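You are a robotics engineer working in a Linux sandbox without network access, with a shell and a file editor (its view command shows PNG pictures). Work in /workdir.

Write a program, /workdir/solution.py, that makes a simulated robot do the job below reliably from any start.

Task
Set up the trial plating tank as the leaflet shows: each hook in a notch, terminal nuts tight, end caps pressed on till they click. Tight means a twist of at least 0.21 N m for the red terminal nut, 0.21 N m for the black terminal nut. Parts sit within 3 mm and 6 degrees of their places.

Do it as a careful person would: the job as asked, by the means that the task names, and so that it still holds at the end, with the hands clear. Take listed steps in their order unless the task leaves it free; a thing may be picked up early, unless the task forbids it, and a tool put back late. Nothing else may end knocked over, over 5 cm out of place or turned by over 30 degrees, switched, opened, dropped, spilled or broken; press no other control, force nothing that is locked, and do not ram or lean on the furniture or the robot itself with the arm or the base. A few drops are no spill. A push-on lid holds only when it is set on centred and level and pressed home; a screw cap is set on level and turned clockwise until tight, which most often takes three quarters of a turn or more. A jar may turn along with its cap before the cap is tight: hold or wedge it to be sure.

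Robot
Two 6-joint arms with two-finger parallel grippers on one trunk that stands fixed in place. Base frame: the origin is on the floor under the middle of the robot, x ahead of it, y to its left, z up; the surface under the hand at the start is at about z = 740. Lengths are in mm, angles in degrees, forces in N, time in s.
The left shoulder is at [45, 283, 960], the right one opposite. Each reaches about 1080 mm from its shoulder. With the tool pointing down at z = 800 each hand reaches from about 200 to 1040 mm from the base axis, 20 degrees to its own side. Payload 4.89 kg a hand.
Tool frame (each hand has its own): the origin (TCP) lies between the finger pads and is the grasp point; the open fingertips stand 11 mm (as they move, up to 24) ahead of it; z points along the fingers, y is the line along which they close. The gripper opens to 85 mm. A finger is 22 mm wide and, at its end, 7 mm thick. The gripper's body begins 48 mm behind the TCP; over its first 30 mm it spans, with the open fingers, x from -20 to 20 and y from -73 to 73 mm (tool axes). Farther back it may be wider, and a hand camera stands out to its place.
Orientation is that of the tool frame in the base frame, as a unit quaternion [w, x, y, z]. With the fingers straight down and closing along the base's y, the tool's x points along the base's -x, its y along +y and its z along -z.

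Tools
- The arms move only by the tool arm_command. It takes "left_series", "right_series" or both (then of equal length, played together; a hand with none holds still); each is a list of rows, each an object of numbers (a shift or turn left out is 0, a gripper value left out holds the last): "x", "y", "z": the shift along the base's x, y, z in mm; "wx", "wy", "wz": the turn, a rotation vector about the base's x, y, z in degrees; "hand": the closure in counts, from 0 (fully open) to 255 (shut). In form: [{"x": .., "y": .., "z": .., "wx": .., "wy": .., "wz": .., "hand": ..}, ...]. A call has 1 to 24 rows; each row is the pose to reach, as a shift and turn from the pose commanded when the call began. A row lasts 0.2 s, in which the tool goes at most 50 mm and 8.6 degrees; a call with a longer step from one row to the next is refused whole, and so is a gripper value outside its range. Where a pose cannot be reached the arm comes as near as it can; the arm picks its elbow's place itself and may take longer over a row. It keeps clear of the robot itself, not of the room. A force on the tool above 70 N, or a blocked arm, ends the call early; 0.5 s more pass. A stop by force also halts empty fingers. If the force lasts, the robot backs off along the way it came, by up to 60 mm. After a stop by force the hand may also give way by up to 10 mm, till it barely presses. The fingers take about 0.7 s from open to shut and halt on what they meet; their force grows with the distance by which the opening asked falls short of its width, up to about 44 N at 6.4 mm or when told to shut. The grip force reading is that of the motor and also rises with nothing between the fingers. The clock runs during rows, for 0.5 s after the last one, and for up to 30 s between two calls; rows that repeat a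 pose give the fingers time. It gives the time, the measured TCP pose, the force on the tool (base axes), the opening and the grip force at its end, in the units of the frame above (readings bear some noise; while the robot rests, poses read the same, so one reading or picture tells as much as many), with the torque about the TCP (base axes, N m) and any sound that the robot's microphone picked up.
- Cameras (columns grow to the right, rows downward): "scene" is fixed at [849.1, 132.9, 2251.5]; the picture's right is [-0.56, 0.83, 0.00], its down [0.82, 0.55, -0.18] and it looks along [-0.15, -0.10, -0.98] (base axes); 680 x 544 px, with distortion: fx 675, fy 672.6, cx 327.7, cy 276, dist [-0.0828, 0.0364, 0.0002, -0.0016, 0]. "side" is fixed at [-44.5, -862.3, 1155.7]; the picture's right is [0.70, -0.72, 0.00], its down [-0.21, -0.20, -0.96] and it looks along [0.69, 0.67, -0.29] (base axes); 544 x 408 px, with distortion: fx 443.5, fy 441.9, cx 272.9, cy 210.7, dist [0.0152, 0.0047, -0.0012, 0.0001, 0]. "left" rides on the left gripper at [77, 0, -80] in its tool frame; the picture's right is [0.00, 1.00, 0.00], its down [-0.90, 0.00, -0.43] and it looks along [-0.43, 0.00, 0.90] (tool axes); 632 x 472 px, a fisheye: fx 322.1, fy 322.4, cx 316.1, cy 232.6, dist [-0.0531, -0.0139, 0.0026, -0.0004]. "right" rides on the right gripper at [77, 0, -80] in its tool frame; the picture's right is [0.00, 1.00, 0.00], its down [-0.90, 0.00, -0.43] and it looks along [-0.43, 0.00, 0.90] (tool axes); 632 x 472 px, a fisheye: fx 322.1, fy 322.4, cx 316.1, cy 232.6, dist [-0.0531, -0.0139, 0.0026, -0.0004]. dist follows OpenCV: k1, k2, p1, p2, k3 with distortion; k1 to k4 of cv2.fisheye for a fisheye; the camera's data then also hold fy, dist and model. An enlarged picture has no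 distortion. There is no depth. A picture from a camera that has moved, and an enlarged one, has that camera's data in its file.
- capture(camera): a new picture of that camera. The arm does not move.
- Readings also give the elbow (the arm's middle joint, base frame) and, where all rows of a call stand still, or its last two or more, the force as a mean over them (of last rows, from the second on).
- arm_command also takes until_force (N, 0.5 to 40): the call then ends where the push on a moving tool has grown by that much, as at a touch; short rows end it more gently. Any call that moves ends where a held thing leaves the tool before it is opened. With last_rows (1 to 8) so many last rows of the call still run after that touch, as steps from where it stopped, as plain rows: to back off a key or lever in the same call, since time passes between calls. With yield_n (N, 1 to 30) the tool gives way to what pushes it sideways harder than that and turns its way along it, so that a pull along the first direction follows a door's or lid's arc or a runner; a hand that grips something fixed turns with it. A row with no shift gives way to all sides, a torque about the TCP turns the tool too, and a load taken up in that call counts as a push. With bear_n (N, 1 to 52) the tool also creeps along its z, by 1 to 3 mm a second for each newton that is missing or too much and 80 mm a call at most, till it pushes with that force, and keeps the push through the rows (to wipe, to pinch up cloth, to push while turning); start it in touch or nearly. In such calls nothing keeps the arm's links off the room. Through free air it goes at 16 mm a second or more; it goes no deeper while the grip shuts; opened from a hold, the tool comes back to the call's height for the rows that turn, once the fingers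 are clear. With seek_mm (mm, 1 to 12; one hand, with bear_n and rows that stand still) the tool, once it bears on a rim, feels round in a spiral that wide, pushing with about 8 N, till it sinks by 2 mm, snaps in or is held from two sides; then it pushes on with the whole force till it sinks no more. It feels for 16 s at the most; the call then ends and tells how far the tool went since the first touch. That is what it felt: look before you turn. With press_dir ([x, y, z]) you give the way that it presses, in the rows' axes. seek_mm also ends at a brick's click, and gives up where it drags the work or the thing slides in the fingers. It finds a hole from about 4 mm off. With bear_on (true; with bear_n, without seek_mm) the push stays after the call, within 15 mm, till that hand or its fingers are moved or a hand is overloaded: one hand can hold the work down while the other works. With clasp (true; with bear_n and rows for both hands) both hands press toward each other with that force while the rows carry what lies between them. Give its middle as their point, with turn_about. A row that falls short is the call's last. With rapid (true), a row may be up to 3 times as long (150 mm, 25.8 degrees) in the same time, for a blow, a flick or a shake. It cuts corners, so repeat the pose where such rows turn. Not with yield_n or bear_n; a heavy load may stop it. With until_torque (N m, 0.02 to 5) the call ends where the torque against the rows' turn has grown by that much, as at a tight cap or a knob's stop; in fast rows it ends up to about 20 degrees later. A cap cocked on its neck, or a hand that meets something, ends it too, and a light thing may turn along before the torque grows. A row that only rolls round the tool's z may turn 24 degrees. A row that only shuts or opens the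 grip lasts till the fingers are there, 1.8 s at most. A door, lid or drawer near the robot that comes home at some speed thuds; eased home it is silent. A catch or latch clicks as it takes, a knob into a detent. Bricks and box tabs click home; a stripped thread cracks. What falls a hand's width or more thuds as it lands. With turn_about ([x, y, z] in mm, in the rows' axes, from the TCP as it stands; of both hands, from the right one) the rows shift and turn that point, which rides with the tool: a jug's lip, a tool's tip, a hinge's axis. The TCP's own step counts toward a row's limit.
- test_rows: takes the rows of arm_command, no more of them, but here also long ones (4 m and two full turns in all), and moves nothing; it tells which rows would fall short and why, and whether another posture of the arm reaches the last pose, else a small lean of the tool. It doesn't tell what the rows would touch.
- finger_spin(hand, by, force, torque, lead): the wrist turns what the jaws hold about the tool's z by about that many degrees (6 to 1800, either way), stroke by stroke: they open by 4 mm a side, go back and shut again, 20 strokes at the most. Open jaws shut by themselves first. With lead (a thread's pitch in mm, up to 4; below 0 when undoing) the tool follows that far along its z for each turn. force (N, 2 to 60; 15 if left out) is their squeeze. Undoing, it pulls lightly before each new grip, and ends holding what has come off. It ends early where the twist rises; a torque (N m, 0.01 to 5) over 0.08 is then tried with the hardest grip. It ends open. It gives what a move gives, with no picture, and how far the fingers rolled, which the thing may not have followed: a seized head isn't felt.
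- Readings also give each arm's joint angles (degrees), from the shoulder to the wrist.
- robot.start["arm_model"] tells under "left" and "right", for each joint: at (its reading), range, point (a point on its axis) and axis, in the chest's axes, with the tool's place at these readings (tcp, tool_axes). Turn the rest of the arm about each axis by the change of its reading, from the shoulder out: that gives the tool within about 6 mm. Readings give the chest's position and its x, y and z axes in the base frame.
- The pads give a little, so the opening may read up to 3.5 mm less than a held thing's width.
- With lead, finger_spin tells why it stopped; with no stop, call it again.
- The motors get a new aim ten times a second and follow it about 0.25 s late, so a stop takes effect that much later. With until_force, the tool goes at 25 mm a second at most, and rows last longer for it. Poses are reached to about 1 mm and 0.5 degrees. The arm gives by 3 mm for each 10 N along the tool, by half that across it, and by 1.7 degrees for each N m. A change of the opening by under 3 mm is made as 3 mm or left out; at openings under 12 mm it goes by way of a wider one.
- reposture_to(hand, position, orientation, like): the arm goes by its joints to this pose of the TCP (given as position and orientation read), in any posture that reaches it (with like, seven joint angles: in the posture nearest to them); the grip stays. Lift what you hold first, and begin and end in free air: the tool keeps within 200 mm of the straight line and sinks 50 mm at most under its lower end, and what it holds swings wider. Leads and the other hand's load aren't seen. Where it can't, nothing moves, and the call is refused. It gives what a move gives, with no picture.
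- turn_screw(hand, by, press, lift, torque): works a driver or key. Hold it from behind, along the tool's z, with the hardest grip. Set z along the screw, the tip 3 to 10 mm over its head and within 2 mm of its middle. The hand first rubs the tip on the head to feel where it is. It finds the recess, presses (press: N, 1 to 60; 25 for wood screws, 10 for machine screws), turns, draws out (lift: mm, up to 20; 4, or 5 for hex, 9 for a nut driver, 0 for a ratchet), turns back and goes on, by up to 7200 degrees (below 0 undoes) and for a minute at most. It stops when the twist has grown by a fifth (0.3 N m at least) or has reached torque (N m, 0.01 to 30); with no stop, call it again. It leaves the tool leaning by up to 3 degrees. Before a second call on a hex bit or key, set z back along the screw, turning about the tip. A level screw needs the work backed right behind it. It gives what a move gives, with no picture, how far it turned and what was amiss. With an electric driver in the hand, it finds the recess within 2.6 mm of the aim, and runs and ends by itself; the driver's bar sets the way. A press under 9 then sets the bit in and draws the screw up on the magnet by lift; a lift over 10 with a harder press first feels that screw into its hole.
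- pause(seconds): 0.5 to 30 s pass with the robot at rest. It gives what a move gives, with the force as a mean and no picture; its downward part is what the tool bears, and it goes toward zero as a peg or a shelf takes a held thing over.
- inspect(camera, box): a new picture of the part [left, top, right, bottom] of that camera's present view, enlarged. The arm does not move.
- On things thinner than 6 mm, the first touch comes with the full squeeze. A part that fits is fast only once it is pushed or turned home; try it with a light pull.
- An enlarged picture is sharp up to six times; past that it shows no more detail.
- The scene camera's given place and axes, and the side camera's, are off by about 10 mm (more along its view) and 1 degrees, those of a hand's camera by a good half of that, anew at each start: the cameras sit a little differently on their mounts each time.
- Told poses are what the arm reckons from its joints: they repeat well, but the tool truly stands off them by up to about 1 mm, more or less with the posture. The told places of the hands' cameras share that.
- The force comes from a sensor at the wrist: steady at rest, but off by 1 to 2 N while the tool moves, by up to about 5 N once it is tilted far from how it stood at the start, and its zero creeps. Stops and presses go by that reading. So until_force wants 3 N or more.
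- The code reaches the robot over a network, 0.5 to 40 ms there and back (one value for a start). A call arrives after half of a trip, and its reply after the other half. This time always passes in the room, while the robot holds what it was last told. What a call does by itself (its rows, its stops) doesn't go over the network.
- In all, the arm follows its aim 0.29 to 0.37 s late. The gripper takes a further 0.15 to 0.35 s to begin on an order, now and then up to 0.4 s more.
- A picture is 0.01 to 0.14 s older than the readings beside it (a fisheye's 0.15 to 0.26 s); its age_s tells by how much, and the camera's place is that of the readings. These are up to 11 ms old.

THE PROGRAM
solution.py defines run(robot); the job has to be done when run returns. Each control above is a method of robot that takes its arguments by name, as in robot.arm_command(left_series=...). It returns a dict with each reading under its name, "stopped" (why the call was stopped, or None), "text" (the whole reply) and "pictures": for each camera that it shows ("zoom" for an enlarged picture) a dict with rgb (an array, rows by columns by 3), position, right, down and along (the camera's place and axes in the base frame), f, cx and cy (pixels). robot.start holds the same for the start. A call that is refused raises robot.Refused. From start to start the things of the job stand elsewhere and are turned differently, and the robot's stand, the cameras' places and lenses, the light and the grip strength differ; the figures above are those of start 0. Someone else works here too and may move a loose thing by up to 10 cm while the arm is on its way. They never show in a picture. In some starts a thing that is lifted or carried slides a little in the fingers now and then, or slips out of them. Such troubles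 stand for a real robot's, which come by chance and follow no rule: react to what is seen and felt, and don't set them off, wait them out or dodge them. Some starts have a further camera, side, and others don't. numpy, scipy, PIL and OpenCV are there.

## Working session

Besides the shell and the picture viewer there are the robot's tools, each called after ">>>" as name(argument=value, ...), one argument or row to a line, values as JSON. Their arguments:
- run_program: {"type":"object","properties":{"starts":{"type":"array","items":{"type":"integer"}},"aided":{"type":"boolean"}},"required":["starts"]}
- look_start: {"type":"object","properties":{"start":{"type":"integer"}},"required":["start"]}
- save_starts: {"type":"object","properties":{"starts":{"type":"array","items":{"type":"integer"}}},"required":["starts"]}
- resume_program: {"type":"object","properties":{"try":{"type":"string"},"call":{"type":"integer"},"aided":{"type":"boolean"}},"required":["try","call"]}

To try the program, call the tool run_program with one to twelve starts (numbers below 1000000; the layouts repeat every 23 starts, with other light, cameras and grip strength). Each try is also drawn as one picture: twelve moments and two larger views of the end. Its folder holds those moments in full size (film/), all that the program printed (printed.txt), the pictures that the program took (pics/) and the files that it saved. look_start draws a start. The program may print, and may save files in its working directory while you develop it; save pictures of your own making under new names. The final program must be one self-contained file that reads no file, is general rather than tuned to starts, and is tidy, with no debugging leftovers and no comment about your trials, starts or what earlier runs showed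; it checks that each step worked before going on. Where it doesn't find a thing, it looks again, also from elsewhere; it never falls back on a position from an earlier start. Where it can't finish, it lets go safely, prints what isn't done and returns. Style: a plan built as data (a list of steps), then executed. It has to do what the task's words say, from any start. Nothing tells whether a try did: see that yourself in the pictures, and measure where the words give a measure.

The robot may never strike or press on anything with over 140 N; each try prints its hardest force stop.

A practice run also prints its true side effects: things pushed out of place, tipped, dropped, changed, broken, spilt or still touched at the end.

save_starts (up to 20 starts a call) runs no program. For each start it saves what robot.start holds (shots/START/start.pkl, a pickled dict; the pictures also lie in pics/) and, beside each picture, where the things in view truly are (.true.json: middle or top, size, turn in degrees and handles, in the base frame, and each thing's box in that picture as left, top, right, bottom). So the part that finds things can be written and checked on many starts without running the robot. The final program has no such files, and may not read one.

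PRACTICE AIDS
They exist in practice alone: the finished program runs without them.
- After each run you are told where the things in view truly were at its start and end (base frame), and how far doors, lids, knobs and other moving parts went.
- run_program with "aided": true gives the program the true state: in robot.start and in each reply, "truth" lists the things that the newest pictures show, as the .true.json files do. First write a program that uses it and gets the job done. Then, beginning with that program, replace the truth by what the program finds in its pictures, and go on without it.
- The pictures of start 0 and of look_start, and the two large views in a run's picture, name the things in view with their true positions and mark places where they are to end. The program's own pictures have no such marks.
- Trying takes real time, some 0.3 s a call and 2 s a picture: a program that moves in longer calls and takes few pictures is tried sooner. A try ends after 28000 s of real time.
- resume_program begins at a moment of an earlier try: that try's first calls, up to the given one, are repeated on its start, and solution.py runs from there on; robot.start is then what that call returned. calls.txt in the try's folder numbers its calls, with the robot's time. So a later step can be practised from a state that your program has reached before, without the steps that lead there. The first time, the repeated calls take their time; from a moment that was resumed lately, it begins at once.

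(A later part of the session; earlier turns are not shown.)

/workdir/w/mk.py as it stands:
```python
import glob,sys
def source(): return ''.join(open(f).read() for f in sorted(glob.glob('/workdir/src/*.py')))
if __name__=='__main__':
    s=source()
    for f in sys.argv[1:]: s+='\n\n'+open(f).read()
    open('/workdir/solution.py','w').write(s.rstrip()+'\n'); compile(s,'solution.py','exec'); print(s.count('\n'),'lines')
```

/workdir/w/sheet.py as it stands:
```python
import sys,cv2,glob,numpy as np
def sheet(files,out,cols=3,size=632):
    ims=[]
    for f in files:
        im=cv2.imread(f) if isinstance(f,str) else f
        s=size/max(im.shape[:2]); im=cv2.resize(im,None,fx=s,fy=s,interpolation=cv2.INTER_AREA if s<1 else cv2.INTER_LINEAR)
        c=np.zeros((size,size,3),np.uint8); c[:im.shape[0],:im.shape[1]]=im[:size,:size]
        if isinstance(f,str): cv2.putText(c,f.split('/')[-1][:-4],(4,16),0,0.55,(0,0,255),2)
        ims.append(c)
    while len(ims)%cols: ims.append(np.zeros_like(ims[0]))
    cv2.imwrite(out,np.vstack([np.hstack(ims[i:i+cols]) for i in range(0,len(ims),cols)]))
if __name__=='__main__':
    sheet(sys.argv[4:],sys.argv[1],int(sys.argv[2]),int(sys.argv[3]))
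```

```bash
cd /workdir; ls; ls runs | tail -15; wc -l src/*
```

```text
cache
cache2
pics
runs
shots
solution.py
src
src_ctx10
src_ctx11
src_ctx4
src_ctx6
src_ctx7
src_ctx8
src_ctx9
start0
w
029_start86
029_start87
029_start88
030_start110
030_start89
030_start90
030_start91
030_start92
030_start93
030_start94
030_start95
030_start96
030_start97
030_start98
030_start99
   129 src/00_head.py
   149 src/10_shape.py
    83 src/15_models.py
   172 src/20_fit.py
   110 src/30_world.py
   376 src/40_arm.py
   158 src/50_lines.py
   338 src/55_detect.py
   299 src/60_scout.py
   466 src/70_grips.py
   133 src/75_room.py
   131 src/78_inspect.py
   412 src/80_work.py
    47 src/90_job.py
  3003 total
```

```bash
cd /workdir; cat w/lib.py; cat w/tr.py; python3 w/tr.py '030_start95' | cut -c1-220 | tail -60
```

```text
import glob,json,pickle,sys,time,os,types
sys.path.insert(0,'/workdir/w')
import mk
open('/workdir/w/_sol.py','w').write(mk.source())
from _sol import *
import _sol as sol
from sheet import sheet
np.set_printoptions(precision=2,suppress=True,linewidth=170)
def loadview(f,arm,pos,opening=85):
    j=json.load(open(f[:-3]+'json')); j['rgb']=cv2.imread(f)[:,:,::-1].copy(); v=View(j,arm.name,pose(frame(j['along'],j['right'])@MOUNT[:3,:3].T,pos),arm.cast); v.name=f
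    v.blinds=[Thing('fingers',finger_shape(opening),None)]; arm.place(v); return v
def draw(v,things,others=(),crop=None,up=1):
    im=v.rgb[:,:,::-1].copy(); im=cv2.resize(im,None,fx=up,fy=up,interpolation=cv2.INTER_CUBIC); allp=[]
    for k,t in enumerate(things):
        p,_=visible_edges(t.shape,t.pose,v,[o for o in others if o is not t])
        px=(v.project(apply(t.pose,p))[0]+0.5)*up-0.5; allp+=list(px)
        for q in px: cv2.circle(im,tuple((q*16).astype(int)),20,[(255,0,255),(0,255,0),(255,128,0),(0,0,255)][k%4],-1,cv2.LINE_AA,4)
    if crop and allp:
        a=np.array(allp); c=(a.min(0)+a.max(0))/2; h=int((a.max(0)-a.min(0)).max()/2*1.15+10)
        im=cv2.getRectSubPix(im,(2*h,2*h),tuple(map(float,c)))
    return im
def truth(s):
    seen={}
    for f in glob.glob(f'/workdir/shots/{s%23}/pics/*.true.json'):
        for th in json.load(open(f))['things']: seen[(th['name'],tuple(th['centre']))]=th
    return list(seen.values())
class FakeRobot:
    def __init__(s,k): s.start=pickle.load(open(f'/workdir/shots/{k%23}/start.pkl','rb'))
def startof(d): return int(d.rstrip('/').split('start')[-1])
def loadrun(d):
    """uncalibrated views of a survey run: rig, overview views, finger views"""
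    rig=Rig(FakeRobot(startof(d))); fs=sorted(glob.glob(d+'/pics/*zoom.png'),key=lambda f:int(os.path.basename(f).split('_')[0]))
    if os.path.exists(d+'/log.json'): meta=json.load(open(d+'/log.json'))['views']
    else: meta=[dict(hand=m[0],tag='over',opening=85,pos=m[1][0]) for m in pickle.load(open(d+'/views.pkl','rb'))]
    out={}
    for f,m in zip(fs,meta):
        v=loadview(f,rig.arms[m['hand']=='left'],m['pos'],m['opening']); v.meta=m; out.setdefault(m['tag'],[]).append(v)
    return rig,out
def plot_lines(L,W,things=(),out='w/a.png',x=(330,1130),y=(-750,600),s=1.4,pts=None):
    im=np.full((int((x[1]-x[0])*s),int((y[1]-y[0])*s),3),255,np.uint8)
    P=lambda X:(np.stack([y[1]-X[...,1],x[1]-X[...,0]],-1)*s*16).astype(int)
    for X,w in zip(L,W):
        c=cv2.applyColorMap(np.uint8([[np.clip((X[:,2].mean()-735)/160*255,0,255)]]),cv2.COLORMAP_TURBO)[0,0].tolist(); p=P(X)
        cv2.line(im,tuple(p[0]),tuple(p[1]),c,1,cv2.LINE_AA,4)
    if pts is not None:
        for p in P(pts): cv2.circle(im,tuple(p),16,(0,160,0),-1,cv2.LINE_AA,4)
    for t in things:
        for p in P(apply(t.pose,t.shape.points)): cv2.circle(im,tuple(p),10,(255,0,255),-1,cv2.LINE_AA,4)
        cv2.putText(im,'%s %.2f'%(t.kind[:7],t.score),tuple(P(t.middle)//16),0,0.4,(0,0,0),1)
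    if out: cv2.imwrite(out,im)
    return im

def prepared(d):
    """calibrated overview with its lines (cached)"""
    rig,V=loadrun(d); views=V['over']
    if not os.path.exists(d+'/prep.pkl'):
        calibrate(rig.arms,views); L,W=raise_lines(views,BENCH); pickle.dump(([(a.mount,a.zeros) for a in rig.arms],L,W),open(d+'/prep.pkl','wb'))
    cal,L,W=pickle.load(open(d+'/prep.pkl','rb'))
    for a,c in zip(rig.arms,cal): a.mount,a.zeros=c
    for vs in V.values():
        for v in vs: rig.arms[v.hand=='left'].place(v)
    return rig,V,L,W
def load_things(rig,d,drop=()):
    rig.world.things=[Thing(k,SHAPES[k],T,s) for k,T,s in pickle.load(open(d+'/things.pkl','rb')) if k not in drop]; rig.world.top=rig.world.tank.pose[2,3]
def replay(d,state='state'):
    """rig with the run's calibration and things, and its views"""
    rig,V=loadrun(d); S=pickle.load(open(d+'/'+state+'.pkl','rb'))
    for a,c in zip(rig.arms,S['cal']): a.mount,a.zeros=c
    for a,c in zip(rig.arms,S.get('cast',())): a.cast[:]=c
    for vs in V.values():
        for v in vs: rig.arms[v.hand=='left'].place(v)
    rig.world.things=[Thing(k,SHAPES[k],T,s) for k,T,s,_ in S['things']]; rig.world.top=S['top']
    rig.world.clutter=None if S['clutter'] is None else cKDTree(S['clutter'])
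    V['all']=sorted(sum(V.values(),[]),key=lambda v:v.meta['call'])
    return rig,V
NAMES={'trial tank':'tank','nickel anode':'anode','brass test panel':'panel','immersion heater':'heater','stem thermometer':'thermometer','red terminal nut':'red nut','end cap':'cap','black terminal nut':'black nut'}
def compare(world,s):
    out=[]
    for th in truth(s):
        k=NAMES.get(th['name'],th['name']); c=[t for t in world.all(k)]
        if not c: out.append(f'{k}:MISSING {th["centre"]}'); continue
        t=min(c,key=lambda t:norm(t.middle-th['centre'])); e=norm(t.middle-th['centre']); ti=angle_between(t.pose[:3,2],EZ)-th['tilt']
        if e>3 or abs(ti)>6: out.append(f"{k}{th['centre']} tilt {th['tilt']}: off {e:.0f} {ti:.0f}")
    return out
def surveyof(s): return [d for d in sorted(glob.glob(f'/workdir/runs/01[12]_start{s}'))][-1]
def keyof(start): return '%d_%d_%d'%(start['left_position'][0]*10,start['right_position'][1]*10,start['pictures']['scene']['position'][0]*10)
def world_of(s):
    rig=Rig(FakeRobot(s)); f=f'/workdir/cache/{keyof(rig.robot.start)}.pkl'; S=pickle.load(open(f if os.path.exists(f) else surveyof(s)+'/state.pkl','rb'))
    for a,c in zip(rig.arms,S['cal']): a.mount,a.zeros=c
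    rig.world.things=[Thing(k,SHAPES[k],T,sc) for k,T,sc,_ in S['things']]; rig.world.top=S['top']; rig.world.clutter=cKDTree(S['clutter']); return rig
def place_arm(arm,T,opening=None):
    r=arm.rig.readings=dict(arm.rig.readings); r[arm.name+'_position']=T[:3,3]; r[arm.name+'_orientation']=Rotation.from_matrix(T[:3,:3]).as_quat(scalar_first=True)
    if opening is not None: r[arm.name+'_opening']=opening
def at(run,call):
    """rig as it was at a call of a traced run"""
    d=glob.glob('/workdir/runs/'+run)[0]; rig=Rig(FakeRobot(startof(d))); f=open(d+'/snaps.pkl','rb'); S=None
    while True:
        try: s=pickle.load(f)
        except EOFError: break
        if s['call']>call: break
        if 'things' in s: S=s
        last=s
    base=pickle.load(open(d+'/survey.pkl','rb')); rig.world.top=base['top']; rig.world.clutter=cKDTree(base['clutter']); rig.world.bystanders=cKDTree(base.get('by',np.zeros((0,3))))
    def mk(t): return Thing(t['kind'],SHAPES[t['kind']],t['pose'],t['score'],None if t['seat'] is None else PLAN[t['seat']],False,t['failed'],t['rests'],t['home'])
    rig.world.things=[mk(t) for t in S['things']]; rig.readings=last['readings']
    for a,c,h in zip(rig.arms,base['cal'],last['arms']):
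        a.mount,a.zeros=c; a.held=None if h[0] is None else mk(h[0]); a.grip,a.width,a.firm=h[1:]
    return rig
def world_run(d):
    d=glob.glob('/workdir/runs/'+d)[-1]; rig=Rig(FakeRobot(startof(d))); S=pickle.load(open(d+'/survey.pkl','rb'))
    for a,c in zip(rig.arms,S['cal']): a.mount,a.zeros=c
    rig.world.things=[Thing(k,SHAPES[k],T,sc) for k,T,sc,_ in S['things']]; rig.world.top=S['top']; rig.world.clutter=cKDTree(S['clutter']); return rig
def latest():
    seen={}
    for d in sorted(glob.glob('/workdir/runs/0[2-9]*')):
        if os.path.exists(d+'/survey.pkl') and int(d.split('/')[-1][:3]) not in (23,25,26): seen[startof(d)%23]=d.split('/')[-1]
    return seen

def views_of(run,c0,c1):
    """rig at call c0 and the views taken between two calls"""
    d=glob.glob('/workdir/runs/'+run)[0]; rig=at(run,c0); S=pickle.load(open(d+'/survey.pkl','rb'))
    for a,c in zip(rig.arms,S.get('cast',())): a.cast[:]=c
    meta=json.load(open(d+'/log.json'))['views']; fs=sorted(glob.glob(d+'/pics/*zoom.png'),key=lambda f:int(os.path.basename(f).split('_')[0]))
    return rig,[loadview(f,rig.arms[m['hand']=='left'],m['pos'],m['opening']) for f,m in zip(fs,meta) if c0<m['call']<=c1]
"""tr.py run [from-step [to-step]]: compact trace; only unusual values unless -v"""
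import sys,re,glob
v='-v' in sys.argv; a=[x for x in sys.argv[1:] if x!='-v']
lo,hi=(int(a[1]) if len(a)>1 else -3),(int(a[2]) if len(a)>2 else int(a[1]) if len(a)>1 else 99)
for d in sorted(glob.glob('/workdir/runs/'+a[0])):
  out=[]; step=-1; last=None
  for line in open(d+'/trace.txt'):
    m=re.match(r'\s*(\d+) c(\d+) +(.*)',line)
    if not m: out.append('\n'+line.rstrip()[:150]); continue
    t,c,r=m.groups(); r=r.replace(', ',','); w=r.split()
    if w[0]=='STEP': step=int(w[1])
    if not lo<=step<=hi: continue
    nums=lambda s:[float(x) for x in re.findall(r'-?\d+\.?\d*',s)]
    if w[0]=='STEP': s=f'\n#{step}@{t}' if v else f' #{step}'
    elif v: s=(f'\n c{c} ' if w[0] in '>!' else ' | ')+re.sub(r' (front|back|middle|black|cathode|heater in|thermometer in|air pipe in|panel at|whatever).*$','',r if w[0]!='>' else r[:2]+r[2:].split(' ',1)[0]+' '+r[r.index(' ',2)+1:] if ' ' in r[2:] else r) if w[0]=='>' and ' at[' not in r else (f'\n c{c} ' if w[0] in '>!' else ' | ')+re.sub(r'(at\[.*?\]( drop\d)?( narrow)?).*',r'\1',r)
    elif w[0]=='>':
        s={'pick':' k','hand_over':'h','put_down':'r','seat':'s','slide':' SLIDE','confirm':'(cf','comb':'(comb)','search':'(SEARCH)','relocate':'(reloc)','review':' review','look_again':'(AGAIN)'}[w[1]]
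        if w[1]=='slide': s+=w[3]
    elif w[0]=='=': s=(')' if w[2]=='True' else ' no)') if w[1]=='confirm' else f'[{" ".join(w[2:])}]' if w[1]=='find' and step>=0 else ''
    elif w[0]=='!': s=f'<c{c} {" ".join(w[2:])[:110]}>'
    elif w[0] in('sight','unshifted'): s='' if w[1]=='True' and float(w[2])>0.42 else f'<{w[0][:5]} {w[1][0]} {w[2]} {w[-1]}>'
    elif w[0]=='gauge':
        n=nums(w[4]); s='' if w[1]=='2' and float(w[3])>0.45 and max(map(abs,n[:3]))<2 and max(map(abs,n[3:]))<3.5 else f'<g{" ".join(w[1:])}>'
    elif w[0]=='align': s='' if float(w[1])>0.45 and w[2]!='None' and max(map(abs,nums(w[2])))<2.6 else f'<al {w[1]} {w[2]}>'
    elif w[0]=='shows_seated': n=nums(w[3]) if len(w)>4 else [9]; s='' if w[1]=='True' and float(w[2])>0.45 and max(map(abs,n[:3]))<1.8 else f'<ss {" ".join(w[1:])}>'
    elif w[0]=='lower': s=f'{float(w[1]):.0f},'
    elif w[0]=='spin': s=''
    elif w[0]=='touch': s='' if w[1] in('28','4') else f'<t{w[1]}:{float(w[2]):.0f}>'
    elif w[0]=='tighten': s='T'
    elif w[0]=='STOPPED': s='' if 'torque asked' in r else f'<c{c} {r[8:150]}>'
    elif w[0]=='HEARD': s='*' if w[1]=='snap' else f'<{r}>'
    elif w[0]=='END': s=f' END@{t}'
    elif w[0]=='missing': s='' if w[1]=='{}' else r
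    else: s=f'<{r}>'
    if s!=last or len(s)<6: out.append(s)
    last=s
  out=[o for o in out if 'left the tool' not in o and 'HEARD thud' not in o]
  out=[re.sub(r'<LOAD \w+ 0\.\d+ \S+ <[a-z ]+ (\[.*?\]).*',r'<DROP\1>',o) for o in out]
  out=[re.sub(r'^\[\[<([a-z ]+) (\[.*?\]) z\[.*?,.*?,(.*?)\] s(\S+?)>\]\]$',r'[\1\2z\3 s\4]',o) for o in out]
  txt=re.sub(r'( #\d+){4,}(?= #| END| review)',' ..',''.join(out))
  print(d.split('/')[-1],txt[:7000])
030_start95 (cf)(cf)(cf)(cf)(cf)(cf)(cf)(cf)(cf) #-2 #-1 #0(AGAIN)(cf)(AGAIN)(cf)(AGAIN)(cf)(AGAIN) #-1 END@458
```

```bash
cd /workdir; cat src/00_head.py src/30_world.py
```

```text
"""Set up the trial plating tank as its leaflet shows.

The hand cameras calibrate themselves on a survey of the bench. Edges seen from several sides are
raised to 3-D lines, and models of the parts and fixtures are fitted to them. A list of steps then
takes each part to its seat: look, choose a grip that suits both ends (by way of the bench or the
other hand where none does), carry, seat by feel, and look again to check.

Lengths are in mm, angles in degrees, forces in N. A pose is a 4 x 4 matrix in the base frame.
"""
import itertools
from contextlib import contextmanager, suppress
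from dataclasses import dataclass, field, replace
from functools import cache, cached_property, partial

import cv2
import numpy as np
from scipy.sparse.csgraph import dijkstra
from scipy.spatial import cKDTree
from scipy.spatial.distance import cdist
from scipy.spatial.transform import Rotation

HANDS = ("right", "left")
EX, EY, EZ = np.eye(3)


class Setback(Exception):
    """A move or a check did not work out; the step may be tried again."""


class Impasse(Exception):
    """The job cannot be carried further."""


# ---------------------------------------------------------------------------------------------
# Poses
# ---------------------------------------------------------------------------------------------

def dot(a, b):
    return np.einsum("...i,...i", a, b)


def cross(a, b):
    a, b = np.asarray(a), np.asarray(b)
    return a[..., [1, 2, 0]] * b[..., [2, 0, 1]] - a[..., [2, 0, 1]] * b[..., [1, 2, 0]]


def norm(v):
    return np.sqrt(dot(v, v))


def unit(v):
    v = np.asarray(v, float)
    return v / np.maximum(norm(v), 1e-12)[..., None]


def pose(rotation=None, position=(0, 0, 0)):
    rotation = np.eye(3) if rotation is None else np.asarray(rotation, float)
    position = np.asarray(position, float)
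    out = np.zeros(np.broadcast_shapes(rotation.shape[:-2], position.shape[:-1]) + (4, 4))
    out[..., :3, :3], out[..., :3, 3], out[..., 3, 3] = rotation, position, 1
    return out


def shift(x=0.0, y=0.0, z=0.0):
    return pose(None, (x, y, z))


def turn(axis, degrees):
    """Turn (or turns, for an array of angles) about an axis through the origin."""
    vectors = np.multiply.outer(np.radians(degrees), unit(axis))
    matrices = Rotation.from_rotvec(vectors.reshape(-1, 3)).as_matrix()
    return pose(matrices.reshape(vectors.shape[:-1] + (3, 3)))


def inverse(T):
    R = np.swapaxes(T[..., :3, :3], -1, -2)
    return pose(R, -(R @ T[..., :3, 3:])[..., 0])


def apply(T, points):
    return np.asarray(points, float) @ np.swapaxes(T[..., :3, :3], -1, -2) + (
        T[..., None, :3, 3] if T.ndim > 2 else T[:3, 3])


def moved(T, by):
    return pose(T[..., :3, :3], T[..., :3, 3] + by)


def rotvec(R):
    return np.degrees(Rotation.from_matrix(R).as_rotvec())


def frame(z, x):
    """Rotation whose z axis is z and whose x axis is as near to x as can be."""
    z = unit(z)
    y = unit(cross(z, x))
    return np.stack([cross(y, z), y, z + 0 * y], axis=-1)


def heading(T):
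    return np.degrees(np.arctan2(T[1, 0], T[0, 0]))


def bearing(degrees):
    a = np.radians(degrees)
    return np.stack([np.cos(a), np.sin(a), 0 * a], axis=-1)


def angle_between(a, b):
    return np.degrees(np.arccos(np.clip(dot(unit(a), unit(b)), -1, 1)))


def differ(A, B):
    """How far apart two poses are: the shift and the turn."""
    return norm(A[:3, 3] - B[:3, 3]), norm(rotvec(A[:3, :3] @ B[:3, :3].T))


def alike(A, B, distance=3.0, angle=4.0):
    return bool(np.less(differ(A, B), (distance, angle)).all())


def between(A, B, step=8.0, step_angle=4.0):
    """Poses along the straight way from A to B, without A."""
    d, w = B[:3, 3] - A[:3, 3], rotvec(B[:3, :3] @ A[:3, :3].T)
    n = int(max(1, np.ceil(norm(d) / step), np.ceil(norm(w) / step_angle)))
    s = np.arange(1, n + 1)[:, None] / n
    return pose(Rotation.from_rotvec(np.radians(w) * s).as_matrix() @ A[:3, :3], A[:3, 3] + d * s)


# ---------------------------------------------------------------------------------------------
# What is known of the bench, for keeping clear of it
# ---------------------------------------------------------------------------------------------

class World:
    """The bench top, the things found on it, and clutter: points on whatever else may stand there.
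    The bystanders are points on what surely does."""

    def __init__(self):
        self.top, self.things, self.clutter, self.bystanders = BENCH, [], None, cKDTree(np.zeros((0, 3)))

    def all(self, *kinds):
        return [thing for thing in self.things if thing.kind in kinds]

    @property
    def tank(self):
        return self.all("tank")[0]

    @property
    def wall(self):
        shelves = self.all("shelf")
        return shelves[0].pose[0, 3] + 225 if shelves else self.tank.middle[0] + 400

    @property
    def front(self):
        """Where the bench ends toward the robot."""
        return self.wall - BENCH_DEPTH

    def in_tank(self, point, height=DECK - 15):
        return bool((np.abs(apply(inverse(self.tank.pose), point)) < (118, 96, height)).all())

    @property
    def strays(self):
        """The loose parts that lie in the tank or on it."""
        places = {part: np.abs(apply(inverse(self.tank.pose), part.middle)) for part in self.loose}
        return [part for part, (x, y, z) in places.items() if self.in_tank(part.middle) or x < 170 and y < 125 and z > DECK - 15]

    def burdens(self, part):
        """The loose parts that lie on a part and would be lifted with it."""
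        lifted = part.skin + np.outer((3, 6, 9, 12), EZ)[:, None]
        gaps = {other: other.distance(part.skin).min() for other in self.loose if other is not part}
        return [other for other, gap in gaps.items() if gap < 4 and other.distance(lifted).min() < min(gap, 0) - 0.7]

    def perilous(self, points):
        """From which points a falling part might go into the tank, bounce far, or miss the bench."""
        local = apply(inverse(self.tank.pose), points)
        return (np.abs(local[..., :2] - (0, -20)) < (145, 115)).all(-1) | (local[..., 2] > 290) | (points[..., 0] < self.front + 80)

    def without(self, *things):
        return [thing for thing in self.things if thing not in things]

    @property
    def loose(self):
        return [thing for thing in self.all(*STOCK) if thing.kind not in FIXTURES and not thing.seat]

    def riders(self, fixture):
        """What goes along when a fixture is slid."""
        seated = [thing for thing in self.things if thing.seat and fixture.kind == "tank"]
        return seated + [part for part in self.loose if fixture.distance(part.skin).min() < 3 and (
            np.abs(apply(inverse(fixture.pose), part.middle)[:2]) < fixture.shape.bounds[1, :2]).all()]

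    def carry(self, fixture, T):
        """Give a fixture a new pose, and its riders with it."""
        change = T @ inverse(fixture.pose)
        for thing in [fixture, *self.riders(fixture)]:
            thing.pose = change @ thing.pose

    @contextmanager
    def supposing(self, gone=()):
        """Think some things away for a while; any change of poses meanwhile is undone too."""
        things, poses = self.things, [thing.pose for thing in self.things]
        self.things = self.without(*gone)
        try:
            yield
        finally:
            self.things = things
            for thing, T in zip(things, poses):
                thing.pose = T

    def gaps(self, centres, radii, skip=(), far=30.0, bench=True, clutter=True):
        """Distance (far at most) from each ball to the nearest obstacle."""
        points = centres.reshape(-1, 3).astype(np.float32)
        sizes = np.broadcast_to(radii, centres.shape[:-1]).ravel().astype(np.float32)
        gap = np.minimum(points[:, 2] - self.top - sizes, far) if bench else np.full(len(points), float(far))
        if not len(points):
            return gap.reshape(centres.shape[:-1])
        low, high = (points - sizes[:, None]).min(0) - far, (points + sizes[:, None]).max(0) + far
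        for thing in self.without(*skip):
            half = np.abs(thing.pose[:3, :3]) @ (thing.shape.bounds[1] - thing.shape.middle)
            middle = thing.middle
            if (middle - half > high).any() or (middle + half < low).any():
                continue
            near = np.nonzero(np.abs(points[:, 2] - middle[2]) < half[2] + sizes + far)[0]
            near = near[(np.abs(points[near, :2] - middle[:2]) < half[:2] + sizes[near, None] + far).all(1)]
            if len(near):
                gap[near] = np.minimum(gap[near], thing.distance(points[near]) - sizes[near])
        if clutter and self.clutter is not None:
            distance = self.clutter.query(points, distance_upper_bound=far + sizes.max())[0]
            gap = np.minimum(gap, distance - sizes)
        return gap.reshape(centres.shape[:-1])

    def clearance(self, centres, radii, skip=(), far=30.0, **options):
        return self.gaps(centres, radii, skip, far, **options).min(-1, initial=far)

    def snags(self, centres, radii):
        """For each set of balls, a cost for touching clutter and for coming near bystanders."""
        gap = (self.bystanders.query(centres, distance_upper_bound=60)[0] - radii).min(-1)
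        return 2.5 * (self.clearance(centres, radii, self.things, 1, bench=False) < 0) + np.clip(8 - gap, 0, 10) * 0.6
```

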